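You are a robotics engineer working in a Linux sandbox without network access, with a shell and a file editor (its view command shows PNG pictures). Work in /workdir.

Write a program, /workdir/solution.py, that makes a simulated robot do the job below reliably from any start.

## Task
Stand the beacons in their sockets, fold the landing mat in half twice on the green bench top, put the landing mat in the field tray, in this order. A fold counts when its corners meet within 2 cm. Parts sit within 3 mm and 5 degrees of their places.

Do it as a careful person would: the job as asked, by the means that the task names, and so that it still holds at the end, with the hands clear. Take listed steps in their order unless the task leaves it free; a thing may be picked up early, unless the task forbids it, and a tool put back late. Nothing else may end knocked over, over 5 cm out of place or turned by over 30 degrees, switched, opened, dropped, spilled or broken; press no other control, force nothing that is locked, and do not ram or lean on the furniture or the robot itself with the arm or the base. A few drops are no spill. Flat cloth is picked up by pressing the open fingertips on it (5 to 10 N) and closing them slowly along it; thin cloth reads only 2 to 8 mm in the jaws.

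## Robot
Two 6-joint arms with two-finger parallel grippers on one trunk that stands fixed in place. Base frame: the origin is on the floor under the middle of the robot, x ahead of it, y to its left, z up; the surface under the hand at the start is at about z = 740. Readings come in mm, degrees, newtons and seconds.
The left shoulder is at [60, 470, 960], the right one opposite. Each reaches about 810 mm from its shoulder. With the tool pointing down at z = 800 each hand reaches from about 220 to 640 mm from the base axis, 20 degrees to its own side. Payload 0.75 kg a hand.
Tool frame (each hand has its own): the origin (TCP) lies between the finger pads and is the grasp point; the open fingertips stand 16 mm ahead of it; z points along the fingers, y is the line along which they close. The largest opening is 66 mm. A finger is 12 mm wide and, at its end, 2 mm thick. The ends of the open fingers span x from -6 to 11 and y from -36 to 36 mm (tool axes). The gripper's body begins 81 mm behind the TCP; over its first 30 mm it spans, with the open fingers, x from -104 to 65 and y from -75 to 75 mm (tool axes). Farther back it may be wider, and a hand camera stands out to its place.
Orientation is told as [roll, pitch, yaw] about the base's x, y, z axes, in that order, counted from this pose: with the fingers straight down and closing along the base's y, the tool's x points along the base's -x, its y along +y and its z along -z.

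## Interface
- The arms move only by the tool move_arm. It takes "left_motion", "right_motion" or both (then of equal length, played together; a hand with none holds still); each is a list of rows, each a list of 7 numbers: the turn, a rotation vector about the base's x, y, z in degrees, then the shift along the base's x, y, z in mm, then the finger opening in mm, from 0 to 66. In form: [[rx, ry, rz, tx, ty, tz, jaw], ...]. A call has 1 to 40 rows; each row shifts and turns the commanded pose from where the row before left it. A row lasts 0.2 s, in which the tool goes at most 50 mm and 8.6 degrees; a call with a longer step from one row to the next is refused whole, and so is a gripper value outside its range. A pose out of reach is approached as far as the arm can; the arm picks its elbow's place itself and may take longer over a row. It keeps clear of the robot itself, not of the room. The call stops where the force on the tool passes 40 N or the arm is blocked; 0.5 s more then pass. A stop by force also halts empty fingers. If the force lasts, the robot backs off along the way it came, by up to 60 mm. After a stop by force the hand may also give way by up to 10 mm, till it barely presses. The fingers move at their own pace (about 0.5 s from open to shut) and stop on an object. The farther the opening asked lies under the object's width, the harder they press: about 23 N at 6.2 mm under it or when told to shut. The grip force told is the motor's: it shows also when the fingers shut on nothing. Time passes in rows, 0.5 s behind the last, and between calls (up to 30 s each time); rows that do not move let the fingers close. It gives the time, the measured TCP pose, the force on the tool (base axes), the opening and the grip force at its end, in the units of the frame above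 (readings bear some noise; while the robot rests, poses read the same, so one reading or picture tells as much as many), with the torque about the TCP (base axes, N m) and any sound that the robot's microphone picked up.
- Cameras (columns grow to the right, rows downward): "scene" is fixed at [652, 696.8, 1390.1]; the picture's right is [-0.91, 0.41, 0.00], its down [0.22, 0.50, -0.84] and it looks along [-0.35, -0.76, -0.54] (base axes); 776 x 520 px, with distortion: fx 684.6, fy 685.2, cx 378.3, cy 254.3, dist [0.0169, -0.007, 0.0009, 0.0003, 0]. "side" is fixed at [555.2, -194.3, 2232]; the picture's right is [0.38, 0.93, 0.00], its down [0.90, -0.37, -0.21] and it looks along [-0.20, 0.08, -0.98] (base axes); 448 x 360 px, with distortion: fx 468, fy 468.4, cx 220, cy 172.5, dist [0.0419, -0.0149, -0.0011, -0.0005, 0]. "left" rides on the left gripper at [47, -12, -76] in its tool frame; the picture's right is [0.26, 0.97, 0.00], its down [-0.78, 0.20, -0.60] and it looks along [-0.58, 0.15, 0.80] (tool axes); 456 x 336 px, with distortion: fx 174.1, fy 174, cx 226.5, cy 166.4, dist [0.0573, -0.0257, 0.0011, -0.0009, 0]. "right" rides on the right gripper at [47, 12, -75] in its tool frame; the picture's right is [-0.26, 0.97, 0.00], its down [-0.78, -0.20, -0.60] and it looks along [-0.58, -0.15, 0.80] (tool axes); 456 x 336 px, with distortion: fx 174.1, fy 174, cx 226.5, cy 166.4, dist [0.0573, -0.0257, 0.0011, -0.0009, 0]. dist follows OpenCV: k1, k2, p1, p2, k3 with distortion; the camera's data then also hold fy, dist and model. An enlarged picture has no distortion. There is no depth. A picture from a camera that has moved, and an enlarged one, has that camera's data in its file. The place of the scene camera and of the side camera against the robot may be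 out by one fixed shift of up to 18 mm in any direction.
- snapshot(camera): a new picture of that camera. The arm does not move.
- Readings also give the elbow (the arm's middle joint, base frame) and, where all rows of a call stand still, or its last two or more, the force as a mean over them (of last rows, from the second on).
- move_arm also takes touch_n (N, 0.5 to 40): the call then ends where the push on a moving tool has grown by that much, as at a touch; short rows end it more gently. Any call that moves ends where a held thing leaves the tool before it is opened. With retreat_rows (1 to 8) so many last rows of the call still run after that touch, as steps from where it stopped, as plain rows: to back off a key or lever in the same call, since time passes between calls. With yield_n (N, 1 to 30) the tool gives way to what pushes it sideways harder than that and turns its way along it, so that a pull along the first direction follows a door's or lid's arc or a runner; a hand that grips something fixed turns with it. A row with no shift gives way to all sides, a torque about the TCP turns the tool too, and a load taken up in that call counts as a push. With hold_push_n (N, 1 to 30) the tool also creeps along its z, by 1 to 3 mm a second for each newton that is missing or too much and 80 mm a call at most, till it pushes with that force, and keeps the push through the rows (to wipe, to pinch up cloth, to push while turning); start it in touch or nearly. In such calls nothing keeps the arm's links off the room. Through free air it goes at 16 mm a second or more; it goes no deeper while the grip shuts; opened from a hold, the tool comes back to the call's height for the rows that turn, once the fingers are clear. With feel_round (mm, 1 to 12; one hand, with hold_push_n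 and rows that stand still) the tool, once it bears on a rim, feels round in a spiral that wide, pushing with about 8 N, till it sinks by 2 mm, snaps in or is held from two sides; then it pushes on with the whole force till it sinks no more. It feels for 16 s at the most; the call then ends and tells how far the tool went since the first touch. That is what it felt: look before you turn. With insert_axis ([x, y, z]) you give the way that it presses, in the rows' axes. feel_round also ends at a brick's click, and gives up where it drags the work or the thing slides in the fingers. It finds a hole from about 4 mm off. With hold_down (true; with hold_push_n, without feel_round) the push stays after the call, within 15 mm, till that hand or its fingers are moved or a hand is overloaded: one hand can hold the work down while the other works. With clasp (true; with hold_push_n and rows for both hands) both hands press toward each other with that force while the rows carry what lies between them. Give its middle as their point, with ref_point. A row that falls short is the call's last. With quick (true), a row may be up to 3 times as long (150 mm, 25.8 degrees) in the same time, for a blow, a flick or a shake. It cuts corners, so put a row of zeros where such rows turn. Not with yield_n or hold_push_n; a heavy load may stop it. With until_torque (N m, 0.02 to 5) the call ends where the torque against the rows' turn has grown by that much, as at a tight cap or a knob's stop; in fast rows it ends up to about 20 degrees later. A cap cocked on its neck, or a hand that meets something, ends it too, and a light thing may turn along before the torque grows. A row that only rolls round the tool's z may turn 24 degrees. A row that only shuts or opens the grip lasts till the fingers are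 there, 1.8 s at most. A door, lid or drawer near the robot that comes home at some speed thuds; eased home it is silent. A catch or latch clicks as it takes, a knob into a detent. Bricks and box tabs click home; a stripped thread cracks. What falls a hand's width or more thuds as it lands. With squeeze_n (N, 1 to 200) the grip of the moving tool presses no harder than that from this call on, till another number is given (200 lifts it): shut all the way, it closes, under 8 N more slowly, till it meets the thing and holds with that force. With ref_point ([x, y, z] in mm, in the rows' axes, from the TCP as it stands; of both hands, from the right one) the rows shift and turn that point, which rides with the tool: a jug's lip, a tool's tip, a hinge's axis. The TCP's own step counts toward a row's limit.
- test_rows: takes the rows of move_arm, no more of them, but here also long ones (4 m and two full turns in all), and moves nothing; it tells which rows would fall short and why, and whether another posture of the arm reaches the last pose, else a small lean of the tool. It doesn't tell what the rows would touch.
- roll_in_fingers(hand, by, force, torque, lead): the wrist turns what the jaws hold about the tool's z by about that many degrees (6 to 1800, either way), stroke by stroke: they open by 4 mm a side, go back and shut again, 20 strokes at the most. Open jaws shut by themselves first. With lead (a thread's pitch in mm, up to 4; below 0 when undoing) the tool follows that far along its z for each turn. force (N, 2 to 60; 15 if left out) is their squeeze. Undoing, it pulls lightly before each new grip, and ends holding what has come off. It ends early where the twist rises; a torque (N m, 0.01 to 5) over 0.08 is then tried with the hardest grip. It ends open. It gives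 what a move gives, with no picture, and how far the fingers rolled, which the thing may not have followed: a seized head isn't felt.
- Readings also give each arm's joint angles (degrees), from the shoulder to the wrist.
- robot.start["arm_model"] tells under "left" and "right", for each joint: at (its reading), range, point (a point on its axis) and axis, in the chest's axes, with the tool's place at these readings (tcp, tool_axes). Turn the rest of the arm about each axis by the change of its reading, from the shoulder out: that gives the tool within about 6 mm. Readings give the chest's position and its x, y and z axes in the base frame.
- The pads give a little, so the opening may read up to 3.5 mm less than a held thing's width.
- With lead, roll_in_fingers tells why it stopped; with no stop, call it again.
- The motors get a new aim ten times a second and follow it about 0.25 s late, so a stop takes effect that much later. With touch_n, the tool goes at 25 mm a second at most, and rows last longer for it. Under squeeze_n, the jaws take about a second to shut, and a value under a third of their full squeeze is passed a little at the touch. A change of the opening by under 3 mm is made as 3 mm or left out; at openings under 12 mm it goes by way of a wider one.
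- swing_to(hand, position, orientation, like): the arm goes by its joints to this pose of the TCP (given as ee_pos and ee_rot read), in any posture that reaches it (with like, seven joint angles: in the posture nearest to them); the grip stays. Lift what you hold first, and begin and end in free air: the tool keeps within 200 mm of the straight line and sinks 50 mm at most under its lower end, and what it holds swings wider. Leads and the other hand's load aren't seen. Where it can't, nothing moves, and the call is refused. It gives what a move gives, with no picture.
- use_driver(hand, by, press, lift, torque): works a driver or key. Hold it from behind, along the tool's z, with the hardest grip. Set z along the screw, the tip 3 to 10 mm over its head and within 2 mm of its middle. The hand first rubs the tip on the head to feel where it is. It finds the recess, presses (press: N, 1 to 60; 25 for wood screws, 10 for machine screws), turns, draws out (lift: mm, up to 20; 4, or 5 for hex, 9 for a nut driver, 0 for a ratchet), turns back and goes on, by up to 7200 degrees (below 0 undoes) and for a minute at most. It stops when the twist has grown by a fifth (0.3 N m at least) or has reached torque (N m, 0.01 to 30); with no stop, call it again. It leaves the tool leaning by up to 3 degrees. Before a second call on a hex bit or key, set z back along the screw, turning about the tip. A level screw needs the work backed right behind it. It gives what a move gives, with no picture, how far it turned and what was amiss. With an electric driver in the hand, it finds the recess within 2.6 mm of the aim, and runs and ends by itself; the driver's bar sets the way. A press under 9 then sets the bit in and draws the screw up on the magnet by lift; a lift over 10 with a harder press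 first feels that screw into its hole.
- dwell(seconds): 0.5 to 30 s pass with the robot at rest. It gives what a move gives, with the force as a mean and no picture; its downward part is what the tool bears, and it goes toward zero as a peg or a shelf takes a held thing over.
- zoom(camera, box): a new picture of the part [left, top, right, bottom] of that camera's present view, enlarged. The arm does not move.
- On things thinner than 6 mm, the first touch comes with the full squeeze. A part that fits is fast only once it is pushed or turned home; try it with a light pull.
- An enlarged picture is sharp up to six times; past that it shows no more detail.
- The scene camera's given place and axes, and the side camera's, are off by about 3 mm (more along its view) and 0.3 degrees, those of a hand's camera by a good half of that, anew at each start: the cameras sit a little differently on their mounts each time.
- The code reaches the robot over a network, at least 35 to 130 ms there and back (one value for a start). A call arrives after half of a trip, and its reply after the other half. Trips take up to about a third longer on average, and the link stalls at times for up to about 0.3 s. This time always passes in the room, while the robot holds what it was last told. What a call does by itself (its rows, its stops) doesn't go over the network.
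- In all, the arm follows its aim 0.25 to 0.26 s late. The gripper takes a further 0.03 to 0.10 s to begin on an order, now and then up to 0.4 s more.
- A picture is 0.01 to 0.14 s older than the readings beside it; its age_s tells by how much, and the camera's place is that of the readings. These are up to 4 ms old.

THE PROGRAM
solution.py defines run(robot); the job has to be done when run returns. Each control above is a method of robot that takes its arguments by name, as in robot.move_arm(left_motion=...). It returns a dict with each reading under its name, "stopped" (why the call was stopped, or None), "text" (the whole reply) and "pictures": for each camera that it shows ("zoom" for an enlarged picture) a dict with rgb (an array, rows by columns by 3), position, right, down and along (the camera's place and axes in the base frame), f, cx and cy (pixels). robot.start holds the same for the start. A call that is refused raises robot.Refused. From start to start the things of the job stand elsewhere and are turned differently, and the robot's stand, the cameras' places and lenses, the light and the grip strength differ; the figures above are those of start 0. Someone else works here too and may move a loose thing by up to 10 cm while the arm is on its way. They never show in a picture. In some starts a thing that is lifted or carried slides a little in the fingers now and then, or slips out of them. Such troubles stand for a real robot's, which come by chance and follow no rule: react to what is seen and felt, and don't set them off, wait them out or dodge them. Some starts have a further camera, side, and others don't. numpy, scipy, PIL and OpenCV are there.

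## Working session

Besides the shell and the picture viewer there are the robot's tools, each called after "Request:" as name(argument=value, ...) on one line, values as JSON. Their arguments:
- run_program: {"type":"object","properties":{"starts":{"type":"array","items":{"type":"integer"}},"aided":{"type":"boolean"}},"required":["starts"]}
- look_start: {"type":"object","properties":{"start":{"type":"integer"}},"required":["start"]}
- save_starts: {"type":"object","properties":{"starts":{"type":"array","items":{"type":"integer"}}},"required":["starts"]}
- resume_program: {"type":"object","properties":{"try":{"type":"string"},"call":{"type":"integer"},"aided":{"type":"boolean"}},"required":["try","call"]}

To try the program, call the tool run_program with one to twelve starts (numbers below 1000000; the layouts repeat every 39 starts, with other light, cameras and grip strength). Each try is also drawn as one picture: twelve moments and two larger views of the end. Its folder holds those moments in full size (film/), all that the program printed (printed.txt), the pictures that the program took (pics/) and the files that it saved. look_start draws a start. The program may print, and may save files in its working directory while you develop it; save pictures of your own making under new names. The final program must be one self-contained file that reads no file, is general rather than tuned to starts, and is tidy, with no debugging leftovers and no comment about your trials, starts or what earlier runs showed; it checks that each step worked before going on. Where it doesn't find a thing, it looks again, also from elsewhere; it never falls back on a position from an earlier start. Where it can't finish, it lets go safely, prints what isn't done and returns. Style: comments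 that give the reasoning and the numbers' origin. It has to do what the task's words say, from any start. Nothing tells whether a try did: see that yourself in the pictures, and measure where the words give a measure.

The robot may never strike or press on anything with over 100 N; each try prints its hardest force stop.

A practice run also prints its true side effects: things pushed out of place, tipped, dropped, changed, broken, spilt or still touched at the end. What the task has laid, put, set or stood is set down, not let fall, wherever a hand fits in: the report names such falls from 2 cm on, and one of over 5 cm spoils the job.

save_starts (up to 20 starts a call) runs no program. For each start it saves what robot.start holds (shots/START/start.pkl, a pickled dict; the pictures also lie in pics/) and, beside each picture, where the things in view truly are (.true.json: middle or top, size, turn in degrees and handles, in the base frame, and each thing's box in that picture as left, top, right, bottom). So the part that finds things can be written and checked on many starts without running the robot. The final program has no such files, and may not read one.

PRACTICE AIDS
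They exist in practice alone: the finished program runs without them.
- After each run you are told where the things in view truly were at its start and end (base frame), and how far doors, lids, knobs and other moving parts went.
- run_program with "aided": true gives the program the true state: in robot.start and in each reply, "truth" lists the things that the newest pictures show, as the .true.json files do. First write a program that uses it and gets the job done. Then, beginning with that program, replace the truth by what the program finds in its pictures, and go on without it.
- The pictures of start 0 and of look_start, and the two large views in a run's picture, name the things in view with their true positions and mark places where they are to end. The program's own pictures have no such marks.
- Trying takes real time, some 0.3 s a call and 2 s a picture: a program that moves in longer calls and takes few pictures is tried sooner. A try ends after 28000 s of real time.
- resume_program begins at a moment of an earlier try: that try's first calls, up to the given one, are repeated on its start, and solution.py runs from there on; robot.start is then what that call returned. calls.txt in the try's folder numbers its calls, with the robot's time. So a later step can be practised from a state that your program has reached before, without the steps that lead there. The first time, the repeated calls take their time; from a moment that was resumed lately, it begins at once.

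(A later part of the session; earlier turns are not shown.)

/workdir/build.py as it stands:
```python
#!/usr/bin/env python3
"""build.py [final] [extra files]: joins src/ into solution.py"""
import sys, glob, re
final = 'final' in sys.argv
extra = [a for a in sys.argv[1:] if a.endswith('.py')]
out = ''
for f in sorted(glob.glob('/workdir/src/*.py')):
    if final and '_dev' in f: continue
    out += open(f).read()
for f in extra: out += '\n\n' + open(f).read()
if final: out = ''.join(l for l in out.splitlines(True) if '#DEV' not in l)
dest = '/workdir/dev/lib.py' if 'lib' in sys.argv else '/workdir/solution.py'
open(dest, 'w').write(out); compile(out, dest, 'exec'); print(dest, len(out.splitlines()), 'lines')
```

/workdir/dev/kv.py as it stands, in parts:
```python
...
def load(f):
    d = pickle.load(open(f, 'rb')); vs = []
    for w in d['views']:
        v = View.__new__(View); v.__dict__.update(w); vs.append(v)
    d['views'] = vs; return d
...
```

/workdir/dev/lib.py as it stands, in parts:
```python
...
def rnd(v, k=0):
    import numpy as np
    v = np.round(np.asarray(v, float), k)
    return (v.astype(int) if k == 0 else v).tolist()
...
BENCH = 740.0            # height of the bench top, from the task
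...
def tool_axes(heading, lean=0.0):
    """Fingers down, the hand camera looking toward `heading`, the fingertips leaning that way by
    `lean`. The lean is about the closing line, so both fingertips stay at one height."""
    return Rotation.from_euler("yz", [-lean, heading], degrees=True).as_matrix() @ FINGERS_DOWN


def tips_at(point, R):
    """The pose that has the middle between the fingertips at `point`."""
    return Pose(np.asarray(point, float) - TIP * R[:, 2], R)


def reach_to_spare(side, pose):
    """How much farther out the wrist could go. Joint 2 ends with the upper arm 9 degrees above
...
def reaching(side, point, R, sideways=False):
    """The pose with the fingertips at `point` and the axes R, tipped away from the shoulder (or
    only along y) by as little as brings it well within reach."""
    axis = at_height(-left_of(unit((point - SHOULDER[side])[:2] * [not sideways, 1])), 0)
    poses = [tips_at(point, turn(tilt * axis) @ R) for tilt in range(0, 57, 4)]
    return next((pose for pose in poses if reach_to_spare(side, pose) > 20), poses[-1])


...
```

```bash
cd /workdir; ls runs/023_start1/ | grep -v '^d0' | head -40; for s in $(ls -d runs/023_start*); do echo == $s; grep -E '^(FOLD|F1|F2|DRAG|PINCH|BEFORE|GAVE|END|IN|AFTER|TRAIL|STRIP|P3|LIFT)' $s/log.txt | sed 's/, /,/g' | cut -c1-200 | tail -n +3; done | head -130
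```

```text
calls.txt
film
film.png
k01_HANG.pkl
k02_LAID.pkl
k03_BEFORE.pkl
k04_F1c.pkl
k05_F1c.pkl
k06_HELD2.pkl
k07_DRAGGED.pkl
k08_BEFORE.pkl
k09_F2.pkl
k10_pressed.pkl
k11_end.pkl
log.txt
pics
printed.txt
solution.py
== runs/023_start1
F1c [[444,253,1],[475,-96,5],[465,-86,0],[449,269,1]] tips [[242,619,307],[241,-619,317]] far 355 open 0.42
F1c [[444,253,1],[475,-96,5],[465,-86,0],[449,269,1]] tips [[242,619,307],[241,-619,317]] far 355 open 0.42
FOLD1 err [-5,-16,0] [11,-10,5] rel tips [[-6,-1,-4],[9,-32,-1]] open 0.42
F2 holds [[341,-79],[469,-87]] 34 gap 40 spare [15,29] stand 47
PINCH [('left',1.8,21.2,19,[347,-68,757]),('right',1.8,20.7,-19,[464,-66,761])]
DRAGGED [[441,56,3],[470,-170,195],[472,-156,187],[450,65,2]] tips [[355,-169,176],[472,-154,188]] far 288 open 0.27
BEFORE [[449,43,0],[459,30,10],[448,47,3],[449,47,0]] tips [[365,44,9],[442,46,-1]] far 3 open 0.18
F2 [[450,34,1],[462,32,23],[453,44,10],[449,37,0]] tips [[239,614,314],[243,-617,325]] far 12 open 0.18
F2 rel tips [[21,-16,22],[11,-3,11]]
FOLD2 [[-4,-3,1],[8,-5,23],[0,7,10],[-4,0,0]] at [453,36] spread 27 flat 15 open 0.18
PINCH [('right',2.1,21.1,3,[409,-80,758])]
END [[-20,4,4],[4,-5,12],[11,7,10],[4,-7,4]] at [477,-406] spread 32 flat 31 open 0.16
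== runs/023_start11
F1c [[446,276,16],[483,-67,8],[489,-74,0],[446,280,0]] tips [[240,620,307],[243,-617,324]] far 356 open 0.46
F1c [[446,276,16],[483,-67,8],[489,-74,0],[446,280,0]] tips [[240,620,307],[243,-617,324]] far 356 open 0.46
FOLD1 err [0,-4,16] [-6,7,8] rel tips [[-29,16,6],[-4,-9,3]] open 0.46
F2 holds [[348,-67],[468,-69]] 32 gap 27 spare [19,20] stand 54
PINCH [('left',2.1,19.5,17,[369,-63,758]),('right',1.7,19.4,-20,[475,-41,756])]
DRAGGED [[479,38,11],[487,-167,186],[488,-196,174],[455,47,0]] tips [[373,-168,195],[484,-155,188]] far 300 open 0.29
BEFORE [[483,33,11],[469,-8,70],[439,-44,22],[454,39,0]] tips [[351,-7,74],[463,1,77]] far 87 open 0.2
F2 [[483,33,11],[443,66,21],[438,-43,12],[454,39,1]] tips [[239,613,318],[241,-615,299]] far 84 open 0.21
F2 rel tips [[-20,66,-56],[-25,-43,-65]]
FOLD2 [[28,9,11],[-12,42,21],[-16,-67,12],[-1,15,1]] at [455,24] spread 109 flat 109 open 0.21
GAVE UP fold 2
== runs/023_start14
F1c [[468,264,13],[475,-81,9],[494,-82,0],[475,269,0]] tips [[242,620,313],[240,-621,305]] far 351 open 0.44
F1c [[468,264,13],[475,-81,9],[494,-82,0],[475,269,0]] tips [[242,620,313],[240,-621,305]] far 351 open 0.44
FOLD1 err [-7,-5,13] [-19,1,9] rel tips [[12,15,6],[4,-20,2]] open 0.44
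F2 holds [[346,-81],[473,-77]] 44 gap 73 spare [12,5] stand 39
PINCH [('left',1.6,17.7,19,[349,-68,755]),('right',1.9,17.5,-27,[467,-63,761])]
DRAGGED [[464,36,9],[476,-158,198],[487,-170,195],[465,38,0]] tips [[354,-176,203],[470,-157,185]] far 286 open 0.27
BEFORE [[461,33,1],[439,23,15],[433,11,7],[464,30,0]] tips [[351,74,12],[434,31,5]] far 37 open 0.18
F2 [[461,30,2],[457,64,6],[453,32,22],[464,26,0]] tips [[237,618,310],[237,-619,310]] far 25 open 0.19
F2 rel tips [[23,33,1],[19,2,17]]
FOLD2 [[2,-8,2],[-2,25,6],[-6,-6,22],[5,-12,0]] at [459,38] spread 38 flat 38 open 0.19
PINCH [('right',2.2,17.9,3,[396,-64,755])]
END [[-17,-5,5],[9,27,16],[4,-7,17],[4,-16,4]] at [474,-487] spread 44 flat 42 open 0.17
== runs/023_start16
BEFORE [[442,262,11],[450,-60,25],[458,-75,0],[445,283,2]] tips [[442,264,6],[455,-50,7]] far 358 open 0.45
F1c [[449,268,12],[471,-69,22],[454,-77,0],[447,282,0]] tips [[243,617,304],[241,-615,319]] far 358 open 0.45
F1c [[449,268,12],[471,-69,22],[454,-77,0],[447,282,0]] tips [[243,617,304],[241,-615,319]] far 358 open 0.45
FOLD1 err [2,-14,12] [17,8,22] rel tips [[7,4,6],[16,-18,15]] open 0.45
F2 holds [[325,-67],[450,-69]] 30 gap 26 spare [31,36] stand 36
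PINCH [('left',1.9,19.7,19,[340,-57,757]),('right',1.9,19.6,-19,[457,-49,759])]
DRAGGED [[422,29,0],[488,-153,200],[463,-159,191],[415,38,0]] tips [[347,-175,204],[463,-154,191]] far 278 open 0.26
BEFORE [[418,37,3],[476,93,25],[470,82,2],[411,38,0]] tips [[358,98,11],[458,96,16]] far 73 open 0.24
F2 [[422,7,1],[484,78,5],[476,51,0],[423,10,0]] tips [[239,615,311],[240,-615,328]] far 67 open 0.25
F2 rel tips [[26,-19,-11],[18,-46,-16]]
FOLD2 [[-29,-30,1],[33,42,5],[25,15,0],[-28,-27,0]] at [451,36] spread 95 flat 94 open 0.25
GAVE UP fold 2
== runs/023_start19
F1c [[451,265,1],[479,-79,8],[494,-85,0],[451,271,0]] tips [[242,622,313],[238,-618,306]] far 358 open 0.45
F1c [[451,265,1],[479,-79,8],[494,-85,0],[451,271,0]] tips [[242,622,313],[238,-618,306]] far 358 open 0.45
FOLD1 err [0,-6,1] [-15,6,8] rel tips [[1,11,-10],[7,-11,3]] open 0.45
F2 holds [[347,-93],[474,-82]] 44 gap 73 spare [-8,6] stand 39
PINCH [('left',1.8,23.2,16,[348,-76,765]),('right',1.8,23.1,-24,[466,-63,757])]
DRAGGED [[445,45,0],[479,-158,188],[355,-238,84],[436,52,15]] tips [[350,-170,198],[472,-155,184]] far 309 open 0.25
BEFORE [[458,46,0],[422,56,19],[309,-49,0],[440,50,0]] tips [[366,43,20],[413,58,11]] far 164 open 0.15
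F2 [[460,33,0],[431,32,10],[304,-58,0],[446,23,0]] tips [[236,613,320],[241,-613,324]] far 163 open 0.16
F2 rel tips [[17,-25,-1],[-109,-115,-11]]
FOLD2 [[50,26,0],[21,25,10],[-106,-66,0],[36,16,0]] at [410,8] spread 181 flat 181 open 0.16
GAVE UP fold 2
== runs/023_start2
== runs/023_start24
F1c [[446,268,10],[473,-78,11],[484,-80,0],[446,271,0]] tips [[241,620,310],[239,-617,319]] far 352 open 0.44
F1c [[446,268,10],[473,-78,11],[484,-80,0],[446,271,0]] tips [[241,620,310],[239,-617,319]] far 352 open 0.44
FOLD1 err [0,-3,10] [-11,2,11] rel tips [[-28,17,1],[-3,-14,4]] open 0.44
F2 holds [[341,-82],[467,-68]] 44 gap 72 spare [7,2] stand 37
PINCH [('left',1.8,20.0,17,[362,-63,756]),('right',1.8,20.3,-20,[447,-48,760])]
DRAGGED [[467,22,10],[459,-180,195],[385,-249,60],[455,34,7]] tips [[368,-174,205],[454,-155,191]] far 296 open 0.24
BEFORE [[473,5,11],[430,18,9],[299,-47,19],[458,21,0]] tips [[362,80,13],[435,39,14]] far 174 open 0.18
F2 [[465,-10,10],[413,-7,5],[287,-61,14],[444,-6,0]] tips [[238,616,310],[242,-615,322]] far 166 open 0.17
F2 rel tips [[-22,-46,-9],[-148,-100,0]]
FOLD2 [[63,11,10],[11,14,5],[-115,-40,14],[42,15,0]] at [402,-21] spread 185 flat 185 open 0.17
GAVE UP fold 2
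== runs/023_start3
F1c [[451,275,2],[482,-73,14],[487,-74,0],[443,281,0]] tips [[242,624,309],[240,-616,317]] far 357 open 0.43
F1c [[451,275,2],[482,-73,14],[487,-74,0],[443,281,0]] tips [[242,624,309],[240,-616,317]] far 357 open 0.43
FOLD1 err [8,-6,2] [-5,1,14] rel tips [[-26,14,-9],[-1,-6,11]] open 0.43
F2 holds [[356,-83],[475,-72]] 44 gap 65 spare [-1,-1] stand 39
PINCH [('left',1.8,19.8,20,[359,-66,755]),('right',1.6,20.4,-28,[461,-64,756])]
DRAGGED [[443,48,6],[483,-150,209],[485,-163,202],[431,48,1]] tips [[365,-174,204],[470,-155,191]] far 296 open 0.26
BEFORE [[449,36,1],[474,16,21],[389,8,12],[435,33,0]] tips [[358,91,10],[447,44,11]] far 53 open 0.19
F2 [[449,32,0],[443,7,23],[391,15,27],[436,32,0]] tips [[239,615,306],[242,-616,322]] far 55 open 0.19
F2 rel tips [[-4,-37,12],[-56,-29,16]]
FOLD2 [[19,11,0],[13,-15,23],[-39,-7,27],[6,11,0]] at [430,22] spread 66 flat 60 open 0.19
PINCH [('right',2.2,20.5,2,[386,-55,760])]
END [[2,-1,5],[16,-17,28],[-17,45,47],[0,-28,4]] at [474,-449] spread 86 flat 74 open 0.17
== runs/023_start33
BEFORE [[402,272,19],[423,-73,18],[442,-73,0],[417,280,9]] tips [[402,257,7],[422,-53,9]] far 353 open 0.39
F1c [[388,271,7],[414,-74,3],[442,-73,0],[417,282,6]] tips [[241,618,316],[239,-621,310]] far 355 open 0.39
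F1c [[388,271,7],[414,-74,3],[442,-73,0],[417,282,6]] tips [[241,618,316],[239,-621,310]] far 355 open 0.39
FOLD1 err [-29,-11,1] [-28,-1,3] rel tips [[-14,14,0],[-8,-21,-6]] open 0.39
F2 holds [[316,-41],[423,-72]] 36 gap 25 spare [53,48] stand 19
PINCH [('left',1.9,22.8,19,[360,-56,758]),('right',1.9,23.0,-20,[423,-49,759])]
DRAGGED [[397,24,8],[441,-142,203],[408,-223,179],[424,30,3]] tips [[370,-169,201],[430,-151,193]] far 308 open 0.23
BEFORE [[401,12,9],[414,44,19],[355,6,37],[429,14,3]] tips [[345,72,13],[399,42,11]] far 81 open 0.16
F2 [[393,1,15],[381,-3,15],[338,-15,19],[415,1,16]] tips [[237,614,314],[242,-613,322]] far 78 open 0.16
F2 rel tips [[-19,-45,4],[-61,-57,8]]
FOLD2 [[11,5,15],[-1,1,15],[-44,-11,19],[33,5,16]] at [382,-4] spread 79 flat 79 open 0.16
PINCH [('right',2.2,22.7,2,[346,-71,759])]
END [[-8,-9,9],[9,36,7],[-24,-10,47],[23,-18,5]] at [472,-440] spread 69 flat 57 open 0.15
== runs/023_start6
BEFORE [[463,264,16],[416,-56,8],[438,-56,0],[396,294,0]] tips [[458,249,7],[416,-37,8]] far 351 open 0.36
F1c [[471,266,10],[422,-59,2],[439,-57,0],[395,295,0]] tips [[244,617,316],[236,-620,302]] far 354 open 0.37
F1c [[471,266,10],[422,-59,2],[439,-57,0],[395,295,0]] tips [[244,617,316],[236,-620,302]] far 354 open 0.37
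FOLD1 err [76,-29,10] [-17,-2,2] rel tips [[12,16,3],[5,-22,-6]] open 0.37
F2 holds [[338,-58],[423,-50]] 42 gap 28 spare [40,25] stand 38
PINCH [('left',1.9,18.3,21,[355,-42,757]),('right',2.2,19.1,-20,[425,-31,755])]
DRAGGED [[436,19,1],[424,-156,215],[443,-158,198],[374,27,0]] tips [[365,-171,202],[430,-154,190]] far 279 open 0.2
BEFORE [[450,3,10],[387,31,36],[407,25,17],[382,17,0]] tips [[332,58,9],[396,33,10]] far 31 open 0.16
F2 [[451,1,10],[401,64,15],[406,32,18],[383,17,0]] tips [[239,612,309],[239,-619,326]] far 32 open 0.17
F2 rel tips [[5,31,5],[10,-1,8]]
FOLD2 [[41,-28,10],[-9,36,15],[-4,4,18],[-27,-12,0]] at [410,29] spread 81 flat 80 open 0.17
GAVE UP fold 2
== runs/023_start7
F1c [[448,253,10],[444,-74,7],[459,-79,0],[448,272,0]] tips [[239,619,307],[239,-615,317]] far 351 open 0.43
F1c [[448,253,10],[444,-74,7],[459,-79,0],[448,272,0]] tips [[239,619,307],[239,-615,317]] far 351 open 0.43
FOLD1 err [0,-19,10] [-15,5,7] rel tips [[5,1,4],[-12,-18,0]] open 0.43
F2 holds [[320,-73],[439,-76]] 32 gap 27 spare [27,45] stand 28
PINCH [('left',2.0,21.3,21,[338,-57,756]),('right',1.9,20.1,-20,[441,-51,758])]
DRAGGED [[430,13,11],[455,-169,206],[460,-155,197],[431,26,0]] tips [[347,-170,200],[446,-153,191]] far 269 open 0.24
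BEFORE [[435,13,2],[450,61,19],[455,78,14],[429,24,0]] tips [[338,87,11],[441,85,14]] far 60 open 0.21
F2 [[436,24,2],[444,130,17],[454,118,8],[430,30,0]] tips [[239,616,308],[242,-615,331]] far 90 open 0.24
F2 rel tips [[2,45,3],[12,33,-6]]
FOLD2 [[-5,-51,2],[3,54,17],[13,42,8],[-11,-45,0]] at [441,76] spread 107 flat 106 open 0.24
GAVE UP fold 2
== runs/023_start8
```

```bash
cd /workdir; for s in $(ls -d runs/027_start*); do if grep -q '^G0=' $s/log.txt; then echo == $s; grep -E '^(VAR|FOLD1|F2=|G |G0=|G1=|IN=|  DOWN|  SHUT)' $s/log.txt | sed 's/, /,/g' | cut -c1-160; fi; done
```

```text
== runs/027_start1
VAR ('d','v') 0 30.0
FOLD1 err [11,4,2] [-2,5,10] open 0.44
F2= [[11,-2,3],[-9,-4,0],[-4,15,10],[1,-9,3]] at [447,9] spread 26 flat 25 open 0.19
G d tip [437,27] hull [452,33] edge [437,27] lean 5
  DOWN [[38,6,3],[16,6,0],[19,25,0],[26,1,2]] tips [425,-3,0] spread 27
  SHUT 6.0 [[24,16,13],[16,14,0],[-1,20,1],[20,10,2]] tips [421,-8,0] spread 28
G0= [[9,0,10],[0,0,0],[-14,7,6],[6,-6,2]] at [438,13] spread 25 flat 24 open 0.18
G v tip [449,21] hull [463,27] edge [447,9] lean -15
  DOWN [[7,-6,2],[-2,-6,0],[-16,2,4],[4,-12,2]] tips [440,19,0] spread 24
  SHUT 2.4 [[-1,-3,0],[-4,-8,0],[-19,6,5],[-8,-7,2]] tips [440,19,0] spread 21
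G1= [[10,1,3],[3,-5,0],[-14,8,8],[0,-4,4]] at [431,18] spread 25 flat 25 open 0.17
IN= [[13,-5,5],[-4,7,5],[-13,4,15],[3,-6,8]] at [443,-392] spread 29 flat 27 open 0.16
== runs/027_start11
VAR ('d','v') 8 30.0
FOLD1 err [3,-2,4] [1,5,5] open 0.46
F2= [[2,2,12],[-10,-6,0],[10,1,9],[-3,2,8]] at [469,6] spread 23 flat 22 open 0.19
G d tip [476,9] hull [480,15] edge [476,9] lean 15
  DOWN [[20,25,1],[7,17,0],[28,26,1],[17,26,0]] tips [454,-21,0] spread 22
  SHUT 2.1 [[-1,17,0],[0,12,0],[6,12,0],[-3,4,2]] tips [453,-24,0] spread 13
G0= [[-6,7,1],[-1,1,0],[10,2,0],[-4,-9,5]] at [453,-7] spread 19 flat 18 open 0.16
G v tip [489,-27] hull [506,-9] edge [486,-23] lean 5
  DOWN [[-1,-66,1],[3,-72,0],[14,-71,0],[0,-82,5]] tips [450,65,0] spread 19
  SHUT 0.0 [[-5,-61,1],[-1,-67,0],[10,-66,0],[-4,-77,5]] tips [453,61,-7] spread 19
G1= [[-5,7,1],[-1,0,0],[10,1,0],[-4,-9,6]] at [454,-7] spread 19 flat 18 open 0.16
IN= [[-6,-3,10],[-7,5,8],[12,7,4],[1,-10,8]] at [432,-414] spread 21 flat 20 open 0.15
== runs/027_start14
VAR ('x','y') 8 30.0
FOLD1 err [2,2,13] [3,5,9] open 0.43
F2= [[39,1,1],[14,-15,1],[-25,7,0],[-27,8,0]] at [428,15] spread 66 flat 66 open 0.2
G x tip [465,17] hull [468,17] edge [469,1] lean 15
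  DOWN [[23,14,0],[-5,4,0],[-46,25,0],[-50,29,0]] tips [449,-4,0] spread 74
  SHUT 1.9 [[-4,11,0],[-4,2,0],[-12,27,0],[-24,31,2]] tips [447,-6,0] spread 35
G0= [[17,-6,0],[11,-16,0],[-9,9,0],[-20,13,0]] at [443,14] spread 42 flat 42 open 0.18
G y tip [464,8] hull [474,25] edge [458,26] lean 10
  DOWN [[18,22,4],[0,15,0],[-21,40,0],[-31,44,0]] tips [456,-17,0] spread 53
  SHUT 1.9 [[9,-4,17],[-4,27,0],[-14,43,3],[-26,52,2]] tips [456,-22,1] spread 68
G1= [[21,-24,24],[2,-8,0],[-6,13,0],[-17,19,0]] at [442,16] spread 63 flat 58 open 0.18
IN= [[41,-30,29],[-10,-16,5],[-13,19,4],[-18,27,4]] at [414,-437] spread 86 flat 82 open 0.16
== runs/027_start16
VAR ('xo','yo') 8 30.0
FOLD1 err [-7,-3,1] [5,9,6] open 0.4
F2= [[25,7,0],[-31,-7,0],[-5,-7,1],[11,6,0]] at [440,6] spread 57 flat 57 open 0.19
G xo tip [462,13] hull [464,16] edge [465,0] lean 15
  DOWN [[32,15,0],[-26,3,0],[0,3,1],[15,15,0]] tips [438,-6,0] spread 59
  SHUT 1.9 [[10,18,0],[-8,4,0],[-4,0,1],[-4,13,1]] tips [434,-9,0] spread 23
G0= [[20,9,0],[-10,-5,0],[-9,-9,5],[-1,5,0]] at [438,4] spread 33 flat 33 open 0.18
G yo tip [457,9] hull [464,13] edge [448,13] lean 20
  DOWN [[23,27,0],[-17,16,0],[-17,14,4],[-9,24,0]] tips [450,-21,0] spread 42
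  SHUT 1.9 [[-2,18,3],[-15,6,0],[-12,10,8],[-10,1,1]] tips [451,-25,0] spread 19
G1= [[6,15,0],[-5,-1,0],[2,2,3],[-4,-15,2]] at [437,-12] spread 32 flat 32 open 0.16
IN= [[4,19,4],[-5,-3,4],[5,-1,9],[-5,-16,5]] at [445,-410] spread 35 flat 35 open 0.16
== runs/027_start17
VAR ('x','y') 0 30.0
FOLD1 err [-1,2,8] [-3,1,10] open 0.43
F2= [[1,-5,18],[0,-10,9],[7,18,23],[-9,-2,11]] at [421,19] spread 32 flat 29 open 0.19
G x tip [424,43] hull [423,50] edge [427,35] lean 0
  DOWN [[16,-16,15],[13,-20,5],[18,10,6],[4,-14,6]] tips [409,28,0] spread 30
  SHUT 1.8 [[27,-13,14],[23,-16,6],[0,4,11],[6,-14,18]] tips [406,23,0] spread 32
G0= [[11,-5,14],[6,-8,5],[-11,16,7],[-6,-2,18]] at [425,20] spread 31 flat 30 open 0.18
G y tip [410,42] hull [423,52] edge [408,47] lean 0
  DOWN [[19,-10,10],[16,-11,0],[-3,12,4],[6,-9,13]] tips [418,23,0] spread 32
  SHUT 1.8 [[0,8,6],[13,-1,0],[0,-7,11],[-4,-9,16]] tips [418,19,1] spread 25
G1= [[-1,7,9],[6,-1,1],[-1,-1,12],[-4,-6,17]] at [419,24] spread 20 flat 13 open 0.17
IN= [[5,9,16],[6,-1,9],[-8,1,22],[-4,-8,24]] at [447,-389] spread 21 flat 19 open 0.16
== runs/027_start19
VAR ('d','v') 8 38.0
FOLD1 err [-2,0,11] [4,-1,10] open 0.42
F2= [[16,11,9],[-19,-19,0],[10,-4,2],[-6,11,0]] at [447,-3] spread 47 flat 46 open 0.17
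G d tip [468,12] hull [474,20] edge [468,12] lean 15
  DOWN [[25,30,6],[-16,2,0],[14,16,0],[3,32,0]] tips [445,-24,0] spread 50
  SHUT 2.1 [[-1,23,6],[-6,11,0],[0,1,1],[-1,22,2]] tips [442,-28,0] spread 23
G0= [[4,9,4],[-8,-4,0],[1,-14,4],[3,10,0]] at [444,-6] spread 25 flat 24 open 0.16
G v tip [486,-25] hull [504,-4] edge [485,-18] lean 10
  DOWN [[-2,-61,4],[-15,-74,0],[-7,-84,4],[-3,-60,0]] tips [451,64,0] spread 25
  SHUT 24.7 [[-1,-62,4],[-14,-75,0],[-6,-85,4],[-2,-61,0]] tips [449,66,-21] spread 25
G1= [[5,9,4],[-8,-4,0],[0,-14,4],[4,10,0]] at [444,-6] spread 25 flat 24 open 0.16
IN= [[3,10,9],[-4,4,4],[5,-20,7],[-3,7,4]] at [440,-429] spread 30 flat 30 open 0.14
== runs/027_start20
VAR ('xo','yo') 0 38.0
FOLD1 err [-6,-7,7] [4,7,4] open 0.45
F2= [[17,-2,11],[-18,-17,9],[6,11,0],[-5,9,11]] at [449,12] spread 38 flat 38 open 0.18
G xo tip [471,13] hull [475,25] edge [475,9] lean 15
  DOWN [[31,5,1],[-7,-12,0],[21,18,0],[9,14,2]] tips [440,3,0] spread 42
  SHUT 1.9 [[5,6,1],[5,-11,0],[2,14,5],[2,12,2]] tips [436,0,0] spread 25
G0= [[11,1,1],[-9,-17,1],[1,9,5],[-2,7,9]] at [447,9] spread 28 flat 28 open 0.16
G yo tip [464,12] hull [478,17] edge [462,18] lean 20
  DOWN [[7,33,2],[-23,16,1],[-12,41,6],[-12,39,8]] tips [464,-26,0] spread 35
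  SHUT 1.9 [[-6,13,1],[-23,15,0],[-2,25,4],[-9,31,10]] tips [463,-28,0] spread 24
G1= [[8,-8,1],[-13,-10,0],[6,5,2],[-1,13,7]] at [451,0] spread 26 flat 25 open 0.14
IN= [[-2,-6,5],[-3,-2,4],[8,1,8],[-3,7,11]] at [452,-476] spread 14 flat 13 open 0.13
== runs/027_start33
VAR ('xo','yo') 8 38.0
FOLD1 err [7,-2,17] [5,1,11] open 0.43
F2= [[31,13,14],[-16,-27,0],[-7,10,0],[-7,5,1]] at [406,0] spread 63 flat 61 open 0.18
G xo tip [445,7] hull [459,25] edge [462,10] lean 10
  DOWN [[23,12,0],[-26,-27,0],[-15,10,0],[-14,1,1]] tips [417,-2,0] spread 63
  SHUT 1.7 [[2,9,4],[-19,-24,0],[1,12,0],[-2,1,0]] tips [412,-5,0] spread 41
G0= [[10,9,6],[-15,-27,0],[2,12,0],[3,5,0]] at [409,0] spread 44 flat 44 open 0.16
G yo tip [449,-1] hull [460,18] edge [444,18] lean 15
  DOWN [[-19,22,9],[-49,-12,0],[-32,26,0],[-28,19,1]] tips [446,-17,0] spread 47
  SHUT 1.9 [[-30,2,13],[-50,6,0],[-33,42,0],[-31,38,2]] tips [447,-21,1] spread 42
G1= [[10,-8,14],[-15,-19,0],[2,16,0],[3,12,0]] at [409,5] spread 39 flat 39 open 0.16
IN= [[7,-14,8],[-17,-1,4],[6,10,4],[3,5,6]] at [439,-420] spread 28 flat 27 open 0.14
== runs/027_start6
VAR ('d','v') 0 38.0
FOLD1 err [-2,5,15] [-6,-5,5] open 0.42
F2= [[-4,10,17],[-13,-1,0],[18,-1,6],[0,-9,6]] at [412,9] spread 32 flat 31 open 0.17
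G d tip [429,10] hull [431,22] edge [429,10] lean 5
  DOWN [[3,33,12],[-8,25,0],[23,22,0],[7,15,2]] tips [410,-18,0] spread 31
  SHUT 1.9 [[-17,8,20],[0,28,0],[4,-1,1],[-4,0,3]] tips [408,-23,0] spread 33
G0= [[-15,-3,16],[1,20,0],[9,-10,1],[4,-8,5]] at [404,-6] spread 31 flat 30 open 0.15
G v tip [411,19] hull [428,26] edge [413,6] lean -25
  DOWN [[-24,-14,18],[-11,8,0],[-2,-20,1],[-7,-18,4]] tips [415,4,0] spread 31
  SHUT 1.6 [[-29,-14,17],[-2,0,0],[-6,-18,2],[-8,-15,5]] tips [413,6,-1] spread 35
G1= [[-16,-4,17],[6,15,0],[6,-8,2],[4,-4,5]] at [399,-3] spread 33 flat 28 open 0.15
IN= [[-12,1,22],[0,19,4],[5,-11,6],[7,-9,6]] at [438,-434] spread 30 flat 29 open 0.13
```

```bash
cd /workdir; ls runs/027_start1/*.pkl; F=""; for s in 1 17 6 11; do F="$F $(ls runs/027_start$s/k*_F2.pkl runs/027_start$s/k*_G0.pkl runs/027_start$s/k*_G1.pkl runs/027_start$s/k*_IN.pkl)"; done; python3 dev/kv.py 4 400 1 $F
```

```text
runs/027_start1/k01_LAID.pkl
runs/027_start1/k02_BEFORE.pkl
runs/027_start1/k03_F1.pkl
runs/027_start1/k04_HANG2.pkl
runs/027_start1/k05_LAID2.pkl
runs/027_start1/k06_F2.pkl
runs/027_start1/k07_G0.pkl
runs/027_start1/k08_G1.pkl
runs/027_start1/k09_SPINE.pkl
runs/027_start1/k10_IN.pkl
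```

View /workdir/view/a.png

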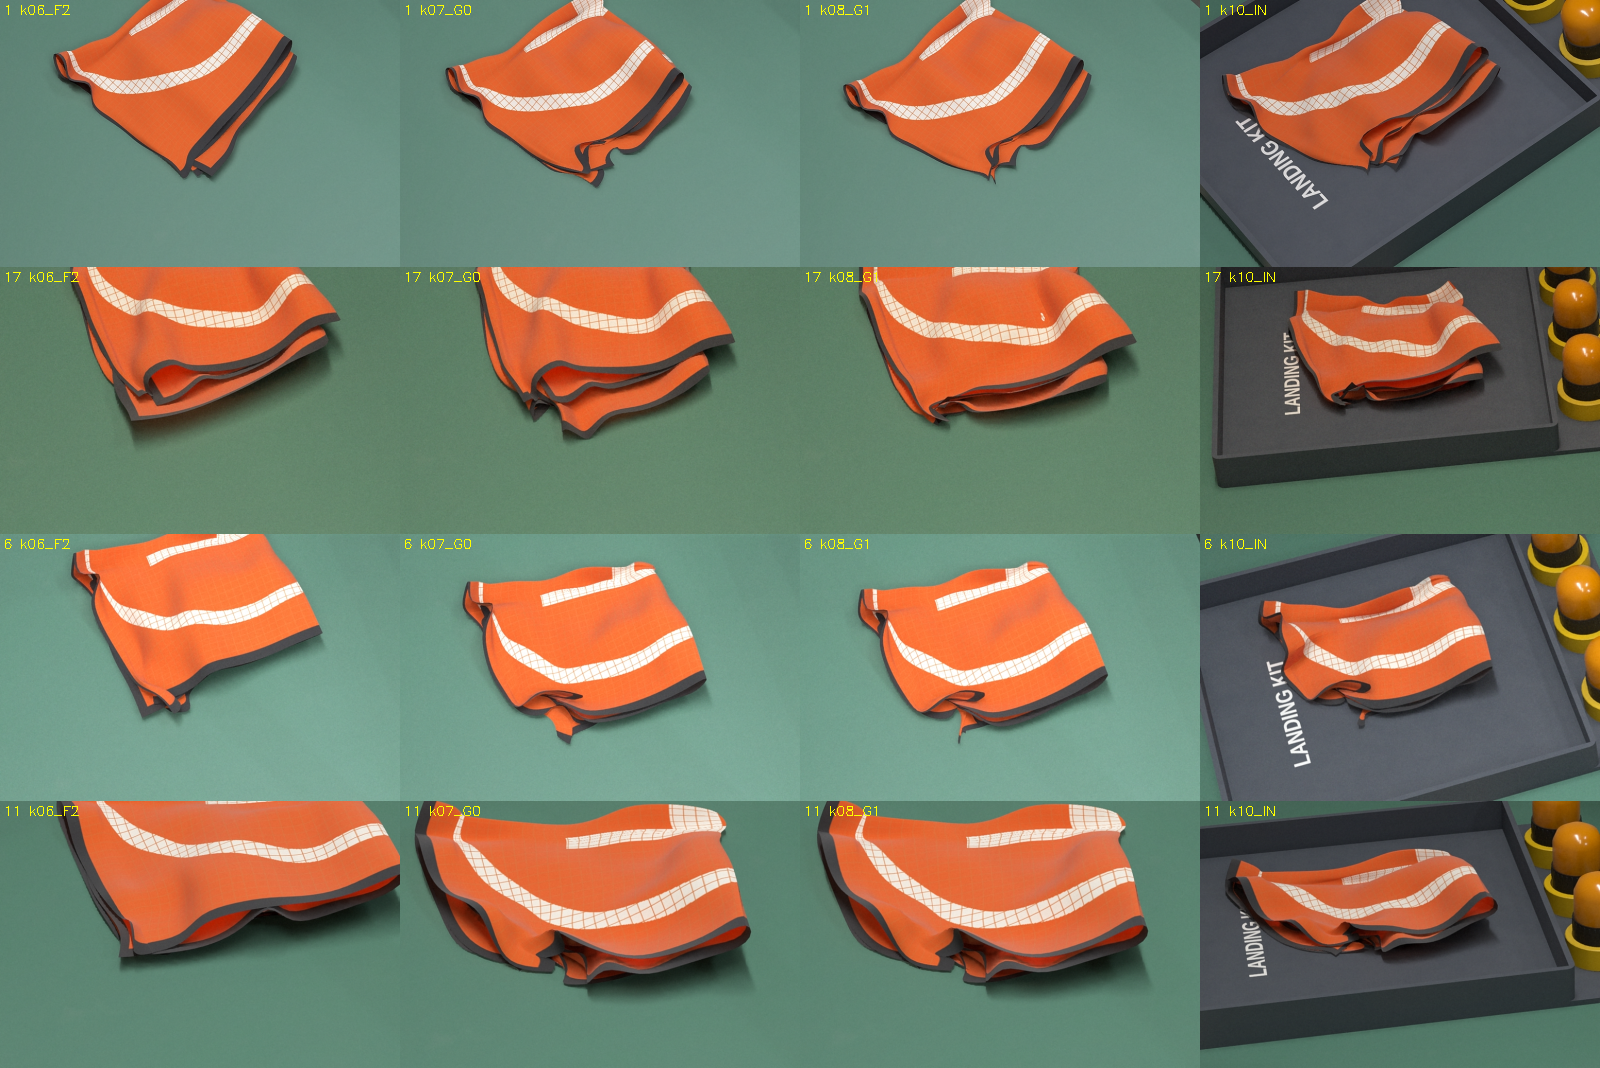

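```bash
cd /workdir; cat dev/tidy0.py dev/e18.py; for s in runs/025* runs/026*; do echo == $s; grep -vE '^ [0-9]+ t=|TRUE|fit|TEXT' $s/log.txt | sed 's/, /,/g' | cut -c1-170 | head -40; done
```

```text
def resume_frame(room):
    top = np.array([m for m in DEV['truth'] if m['name'] == 'field tray' and 'top' in m][0]['top'][:2]); d0 = room.tray.middle - top
    DEV['frame'] = (-500, d0), (200, d0); say('frame', rnd(d0))
def state(f, tag, side=None):
    c = own()[:, :2].mean(0); dev_state(f.rig, tag, c - 70, c + 70, hands=[side] if side else ())
def brief(f, tag, side):
    f.rig.hand_view(side); say('  ' + tag, rnd(own()), 'tips', rnd(f.rig.tips(side) - [0, 0, 740]), 'spread', rnd(spread(own())))
def push(f, P, Q, force=4, jaws=0):
    rig = f.rig; side = min(SIDES, key=lambda s: norm(P - SHOULDER[s][:2]))
    pose = tips_at(at_height(P, BENCH), reaching(side, at_height(max(P, Q, key=lambda p: norm(p - SHOULDER[side][:2])), BENCH), tool_axes(heading_of(P - SHOULDER[side][:2]))).R)
    rig.go({side: pose.shifted(80 * UP)}, step=48.0, jaws={side: jaws}); rig.hand_view(side, f.room.marks)
    for h in (45, 28, 18): rig.go({side: pose.shifted(h * UP)})
    rig.hold_still([side], 12, hold_push_n=force, insert_axis=DOWN); brief(f, 'DOWN', side)
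    for _ in range(3):
        rest = at_height(Q - rig.tips(side)[:2], 0)
        if rest[:2] @ unit(Q - P) < 2: break
        rig.go({side: rig.pose(side).shifted(rest)}, step=6.0, hold_push_n=force, insert_axis=DOWN)
    brief(f, 'DRAGGED', side); rig.rise([side], 70, 20.0); f.room.forget_mat(); return side
def squeeze(f, P, Q, W=44.0):
    rig = f.rig; u = unit(Q - P); d = min(norm(Q - P), W - 10); options = []
    for side in SIDES:
        for s in (1, -1):
            h = Hold(P + 0 * u + W / 2 * u, s * left_of(u), u, 0.0, jaws=W, on_edge=False).within_reach(side)
            turn_ = abs(wrap(heading_of(h.along) - heading_of(P - SHOULDER[side][:2])))
            options.append((abs(h.lean) + turn_ / 5 + 20 * max(0, 18 - reach_to_spare(side, h.pose())) + 100 * (turn_ > 110), side, h))
    _, side, h = min(options, key=lambda o: o[0])
    f.pincher.come_down({side: h}); f.pincher.level({side: h}); brief(f, 'DOWN', side)
    rig.play({side: [(np.zeros(3), np.zeros(3), j) for j in list(np.arange(W - 4, W - d, -4)) + [W - d] * 3]}, hold_push_n=PUSH, insert_axis=DOWN)
    brief(f, 'SQUEEZED %.0f' % rig.opening(side), side); rig.rise([side], 70, 20.0); f.room.forget_mat(); return side
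def tidy(f, kinds):
    for kind in kinds:
        f.rig.park(); packet = f.look((220, -280), (580, 180)); state(f, 'T'); t = own()[:, :2]; report('TIDY')
        if spread(t) < 11: break
        out = np.sign(t.mean(0) - packet.middle); T = out * (out * t).min(0); k = norm(t - T).argmax(); u = unit(T - t[k])
        P = t[k] - 3 * out + 1 * u; Q = T - 3 * out + 5 * u * 0
        say('ACT', kind, 'corner', k, 'from', rnd(P), 'to', rnd(Q))
        push(f, P, Q) if kind == 'push' else squeeze(f, P, Q)
    f.rig.park(); f.look((220, -280), (580, 180)); state(f, 'T'); report('TIDIED')
def run(robot):
    DEV['quiet'] = True
    rig = Rig(robot); room = Room(rig); room.survey(); resume_frame(room)
    f = Folding(rig, room); tidy(f, ['squeeze'] * 4)
== runs/025_start1
  tray score 0.29
tray side [269.7,-449.6] 0.3
frame [-3,-4]
mat [[497,-124],[475,31],[320,12],[342,-119]] area 0.19 True
T [[478,29,2],[453,9,0],[467,20,0],[450,32,1]] tips [[247,623,329],[245,-608,316]] far 20 open 0.2
TIDY [[16,6,2],[-9,-14,0],[5,-2,0],[-12,10,1]] at [462,23] spread 32 flat 32 open 0.2
ACT push corner 0 from [474,26] to [447,6]
  DOWN [[478,27,0],[453,9,0],[467,20,0],[450,33,0]] tips [476,26,6] spread 31
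  DRAGGED [[450,10,0],[439,2,0],[439,2,0],[434,21,0]] tips [447,7,6] spread 20
mat [[498,-125],[452,19],[305,-8],[343,-136]] area 0.19 True
T [[457,20,0],[438,7,0],[441,9,1],[428,26,0]] tips [[243,617,325],[245,-611,319]] far 21 open 0.2
TIDY [[16,4,0],[-3,-8,0],[0,-6,1],[-13,10,0]] at [441,16] spread 30 flat 30 open 0.2
ACT push corner 0 from [453,17] to [425,4]
  DOWN [[459,18,0],[438,7,0],[441,10,1],[428,27,0]] tips [455,15,6] spread 32
  DRAGGED [[429,9,0],[416,-4,0],[414,0,2],[407,18,0]] tips [425,5,5] spread 24
mat [[496,-113],[431,21],[290,-27],[347,-150]] area 0.19 True
T [[435,22,0],[417,3,0],[410,0,3],[402,22,3]] tips [[243,617,324],[245,-611,320]] far 23 open 0.2
TIDY [[19,10,0],[1,-9,0],[-6,-12,3],[-14,10,3]] at [416,12] spread 33 flat 33 open 0.2
ACT push corner 0 from [431,19] to [399,-3]
  DOWN [[436,21,0],[417,3,0],[413,1,0],[402,22,1]] tips [433,18,5] spread 34
  DRAGGED [[402,-2,0],[393,-17,0],[389,-15,1],[370,1,5]] tips [397,-3,5] spread 33
mat [[490,-102],[404,14],[276,-50],[350,-162]] area 0.18 True
T [[406,17,0],[395,-12,0],[388,-11,0],[378,15,5]] tips [[244,616,323],[245,-611,320]] far 28 open 0.19
TIDY [[14,15,0],[3,-14,0],[-4,-13,0],[-14,13,5]] at [391,3] spread 33 flat 33 open 0.19
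ACT push corner 0 from [402,14] to [375,-15]
  DOWN [[407,17,0],[395,-12,0],[390,-11,0],[379,14,4]] tips [402,13,5] spread 33
  DRAGGED [[379,-10,0],[379,-30,0],[374,-26,0],[351,-14,4]] tips [375,-15,5] spread 32
mat [[483,-93],[382,6],[267,-72],[354,-173]] area 0.17 True
T [[382,10,0],[383,-18,0],[374,-20,0],[358,2,4]] tips [[243,615,325],[245,-611,320]] far 27 open 0.19
TIDIED [[8,16,0],[9,-12,0],[0,-14,0],[-16,8,4]] at [374,-6] spread 32 flat 32 open 0.19
== runs/026_start1
  tray score 0.29
tray side [269.6,-449.5] 0.3
frame [-3,-4]
mat [[497,-124],[475,31],[319,11],[342,-119]] area 0.19 True
T [[478,29,2],[453,9,0],[467,20,0],[450,32,1]] tips [[247,623,329],[245,-608,316]] far 20 open 0.2
TIDY [[16,6,2],[-9,-14,0],[5,-2,0],[-12,10,1]] at [462,23] spread 32 flat 32 open 0.2
ACT squeeze corner 0 from [474,26] to [447,6]
  LEVEL left z -3.4 off -1.8 [(2.7,20),(1.8,18),(1.3,22),(0.7,-14),(-0.0,-28)]
  DOWN [[486,25,1],[454,8,0],[469,20,1],[451,32,1]] tips [460,10,0] spread 36
  SQUEEZED 10 [[459,22,1],[456,10,0],[455,8,1],[458,24,3]] tips [457,7,0] spread 16
mat [[501,-112],[467,30],[329,31],[344,-104]] area 0.18 True
T [[460,31,1],[454,18,0],[453,18,1],[453,33,3]] tips [[243,615,329],[245,-611,320]] far 15 open 0.2
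TIDY [[5,6,1],[-1,-7,0],[-2,-7,1],[-2,8,3]] at [455,25] spread 15 flat 15 open 0.2
ACT squeeze corner 3 from [450,29] to [450,15]
  LEVEL left z 1.0 off 4.8 [(3.9,0),(3.5,2),(2.6,0),(1.7,-15),(1.5,-26)]
  DOWN [[464,27,0],[457,14,0],[456,14,1],[459,23,3]] tips [453,2,0] spread 15
  SQUEEZED 30 [[465,32,1],[457,10,0],[455,10,1],[457,18,2]] tips [453,2,0] spread 24
mat [[501,-107],[465,40],[327,36],[345,-98]] area 0.18 True
T [[460,41,0],[449,22,0],[448,21,1],[451,25,1]] tips [[236,620,302],[245,-611,320]] far 5 open 0.19
TIDY [[8,14,0],[-3,-5,0],[-4,-6,1],[-1,-2,1]] at [452,28] spread 23 flat 23 open 0.19
ACT squeeze corner 0 from [456,37] to [445,18]
  LEVEL left z -4.6 off 1.4 [(2.5,15),(2.1,15),(1.5,-28)]
  DOWN [[463,39,0],[450,22,1],[449,21,1],[452,26,0]] tips [446,16,0] spread 23
  SQUEEZED 21 [[447,26,1],[447,16,0],[447,12,1],[448,12,1]] tips [445,11,0] spread 14
mat [[500,-95],[462,45],[326,49],[344,-84]] area 0.17 True
T [[449,47,3],[446,34,0],[442,29,2],[446,29,3]] tips [[242,615,328],[245,-611,319]] far 4 open 0.18
TIDY [[3,12,3],[0,-1,0],[-4,-6,2],[0,-6,3]] at [445,35] spread 19 flat 19 open 0.18
ACT squeeze corner 0 from [445,43] to [439,26]
  LEVEL left z -2.7 off 2.4 [(3.6,21),(2.8,23),(2.1,9),(1.6,-5),(1.0,-29)]
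  DOWN [[451,44,3],[448,32,0],[443,28,1],[447,28,5]] tips [440,19,0] spread 18
  SQUEEZED 25 [[440,31,1],[445,36,0],[442,18,2],[443,18,2]] tips [439,17,0] spread 18
mat [[500,-82],[461,52],[325,62],[343,-72]] area 0.17 True
T [[442,55,1],[440,46,0],[435,28,4],[439,36,2]] tips [[236,621,304],[245,-611,319]] far 9 open 0.18
TIDIED [[3,14,1],[1,5,0],[-4,-13,4],[0,-5,2]] at [439,42] spread 28 flat 28 open 0.18
```

```bash
cd /workdir; python3 - <<'E'
import json,glob
t=json.load(open(sorted(glob.glob('shots/1/pics/*scene.true.json')+glob.glob('shots/1/*scene.true.json'))[0]))
t=t['things'] if isinstance(t,dict) and 'things' in t else t
for m in t: print(json.dumps(m)[:700])
E
cat runs/027_start11/printed.txt | tail -20; ls runs/027_start11/film
```

```text
{"name": "landing beacon", "centre": [468.0, -121.0, 769.0], "size": [36.0, 36.0, 59.0], "yaw": 71.0, "tilt": 0, "foot_top_z": [740.0, 799.0], "box": [261, 336, 287, 369]}
{"name": "landing beacon", "centre": [392.0, -150.0, 769.0], "size": [36.0, 36.0, 59.0], "yaw": -169.0, "tilt": 0, "foot_top_z": [740.0, 799.0], "box": [288, 295, 313, 329]}
{"name": "landing beacon", "centre": [476.0, -273.0, 769.0], "size": [36.0, 36.0, 59.0], "yaw": -33.0, "tilt": 0, "foot_top_z": [740.0, 799.0], "box": [201, 277, 228, 311]}
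{"name": "landing mat", "centre": [494.0, 86.0, 746.0], "corners": [[301.0, 219.0, 740.0], [343.0, -115.0, 753.0], [678.0, 33.0, 756.0], [659.0, 259.0, 740.0]], "top_z": 774.0, "own_corners": [[301.0, 219.0, 740.0], [343.0, -115.0, 753.0], [621.0, 99.0, 741.0], [659.0, 259.0, 740.0]], "lies_open": 0.81, "box": [221, 313, 507, 521]}
{"name": "green bench top", "top": [548.0, -120.0, 740.0], "size": [1280.0, 680.0], "yaw": -90.0}
{"name": "field tray", "top": [426.0, -445.0, 744.0], "size": [240.0, 240.0], "yaw": -90.0}
{"name": "field tray", "centre": [399.0, -445.0, 754.0], "size": [252.0, 306.0, 28.0], "yaw": -90.0, "tilt": 0, "foot_top_z": [740.0, 768.0], "box": [84, 142, 305, 310]}
Trying again: the beacon is no longer where it stood
00_0s.png
01_15s.png
02_37s.png
03_55s.png
04_72s.png
05_88s.png
06_113s.png
07_141s.png
08_169s.png
09_203s.png
10_258s.png
11_298s.png
```

```bash
cd /workdir
./build.py lib >/dev/null; python3 - <<'E'
exec(open('/workdir/dev/lib.py').read())
for xc in (270,290,310):
  for M in (-40,-55,-70,-85):
    out=[]
    for inset in (20,40):
      for hd in (-90,-75):
        p=np.array([xc+19,M-177+inset,BENCH])
        l=next((l for l in range(0,60,2) if reach_to_spare('left',tips_at(p,tool_axes(hd,l)))>15),99)
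        out.append(l)
    q=np.array([xc+160-15,M+172,BENCH+10])
    P=reaching('right',q,tool_axes(0)); P2=reaching('right',q,tool_axes(0),True)
    print(xc,M,'left lean (in20: -90,-75; in40)',out,'right tilt',rnd(np.degrees(np.arccos(-P.R[2,2]))),rnd(reach_to_spare('right',P)),'sideways',rnd(np.degrees(np.arccos(-P2.R[2,2]))),rnd(reach_to_spare('right',P2)))
E
for s in runs/027_start*; do grep -E '^(F1 |mat )' $s/log.txt | sed 's/, /,/g' | cut -c1-130 | grep -B1 '^F1'; done
```

```text
270 -40 left lean (in20: -90,-75; in40) [46, 40, 36, 32] right tilt 40 26 sideways 56 15
270 -55 left lean (in20: -90,-75; in40) [99, 50, 44, 38] right tilt 32 20 sideways 48 23
270 -70 left lean (in20: -90,-75; in40) [99, 99, 99, 46] right tilt 28 22 sideways 40 26
270 -85 left lean (in20: -90,-75; in40) [99, 99, 99, 99] right tilt 24 23 sideways 32 24
290 -40 left lean (in20: -90,-75; in40) [99, 44, 40, 36] right tilt 44 23 sideways 56 3
290 -55 left lean (in20: -90,-75; in40) [99, 99, 50, 42] right tilt 40 28 sideways 56 13
290 -70 left lean (in20: -90,-75; in40) [99, 99, 99, 52] right tilt 32 22 sideways 48 21
290 -85 left lean (in20: -90,-75; in40) [99, 99, 99, 99] right tilt 28 23 sideways 40 24
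310 -40 left lean (in20: -90,-75; in40) [99, 50, 46, 38] right tilt 52 22 sideways 56 -9
310 -55 left lean (in20: -90,-75; in40) [99, 99, 99, 46] right tilt 44 24 sideways 56 1
310 -70 left lean (in20: -90,-75; in40) [99, 99, 99, 99] right tilt 36 21 sideways 56 10
310 -85 left lean (in20: -90,-75; in40) [99, 99, 99, 99] right tilt 32 23 sideways 56 19
mat [[493,-239],[449,104],[304,86],[343,-255]] area 0.41 True
F1 [[451,105,2],[484,-239,10],[486,-244,0],[440,101,0]] tips [[242,617,318],[242,-621,311]] far 347 open 0.44
mat [[484,-228],[464,112],[316,111],[335,-236]] area 0.43 True
F1 [[464,113,4],[481,-225,5],[480,-229,0],[461,115,0]] tips [[243,620,318],[241,-620,312]] far 345 open 0.46
mat [[480,-233],[448,113],[303,99],[332,-248]] area 0.40 True
F1 [[444,117,13],[462,-233,9],[459,-238,0],[442,115,0]] tips [[242,619,317],[243,-618,311]] far 353 open 0.43
mat [[482,-231],[427,109],[296,75],[328,-248]] area 0.38 True
F1 [[421,109,1],[470,-234,6],[465,-243,0],[428,112,0]] tips [[242,617,316],[243,-620,310]] far 356 open 0.4
mat [[467,-235],[440,113],[302,105],[315,-223]] area 0.41 True
F1 [[440,113,8],[454,-237,10],[457,-238,0],[441,111,0]] tips [[242,620,317],[242,-617,309]] far 348 open 0.43
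mat [[482,-231],[446,110],[304,99],[327,-242]] area 0.41 True
F1 [[437,111,11],[467,-236,10],[463,-235,0],[439,111,0]] tips [[240,618,316],[242,-619,311]] far 347 open 0.42
mat [[482,-235],[453,105],[316,111],[327,-235]] area 0.41 True
F1 [[440,104,7],[465,-233,4],[461,-240,0],[446,111,0]] tips [[240,616,317],[239,-622,312]] far 350 open 0.45
mat [[493,-226],[470,111],[328,109],[338,-237]] area 0.40 True
F1 [[471,113,0],[478,-233,10],[471,-230,0],[466,107,0]] tips [[243,618,319],[241,-616,310]] far 336 open 0.42
mat [[455,-235],[476,107],[323,113],[312,-243]] area 0.41 True
F1 [[475,107,3],[440,-240,7],[452,-240,0],[459,111,0]] tips [[242,618,315],[244,-615,309]] far 350 open 0.43
mat [[490,-234],[450,103],[302,98],[338,-247]] area 0.42 True
F1 [[439,108,17],[475,-232,11],[470,-233,0],[432,110,0]] tips [[242,617,320],[244,-618,311]] far 345 open 0.43
mat [[461,-229],[432,89],[289,93],[311,-240]] area 0.40 True
F1 [[420,106,16],[445,-240,5],[451,-235,0],[422,101,1]] tips [[244,619,319],[238,-617,310]] far 337 open 0.42
mat [[478,-236],[451,108],[301,96],[320,-243]] area 0.41 True
F1 [[439,107,4],[467,-237,12],[470,-238,3],[451,110,3]] tips [[244,617,321],[241,-619,311]] far 348 open 0.43
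```

```bash
cd /workdir; F=""; for s in 1 17 6 11 3 7 20 16 19; do F="$F $(ls runs/027_start$s/k*_F1.pkl)"; done; python3 dev/kv.py 3 560 1 $F
```

```text
(no output)
```

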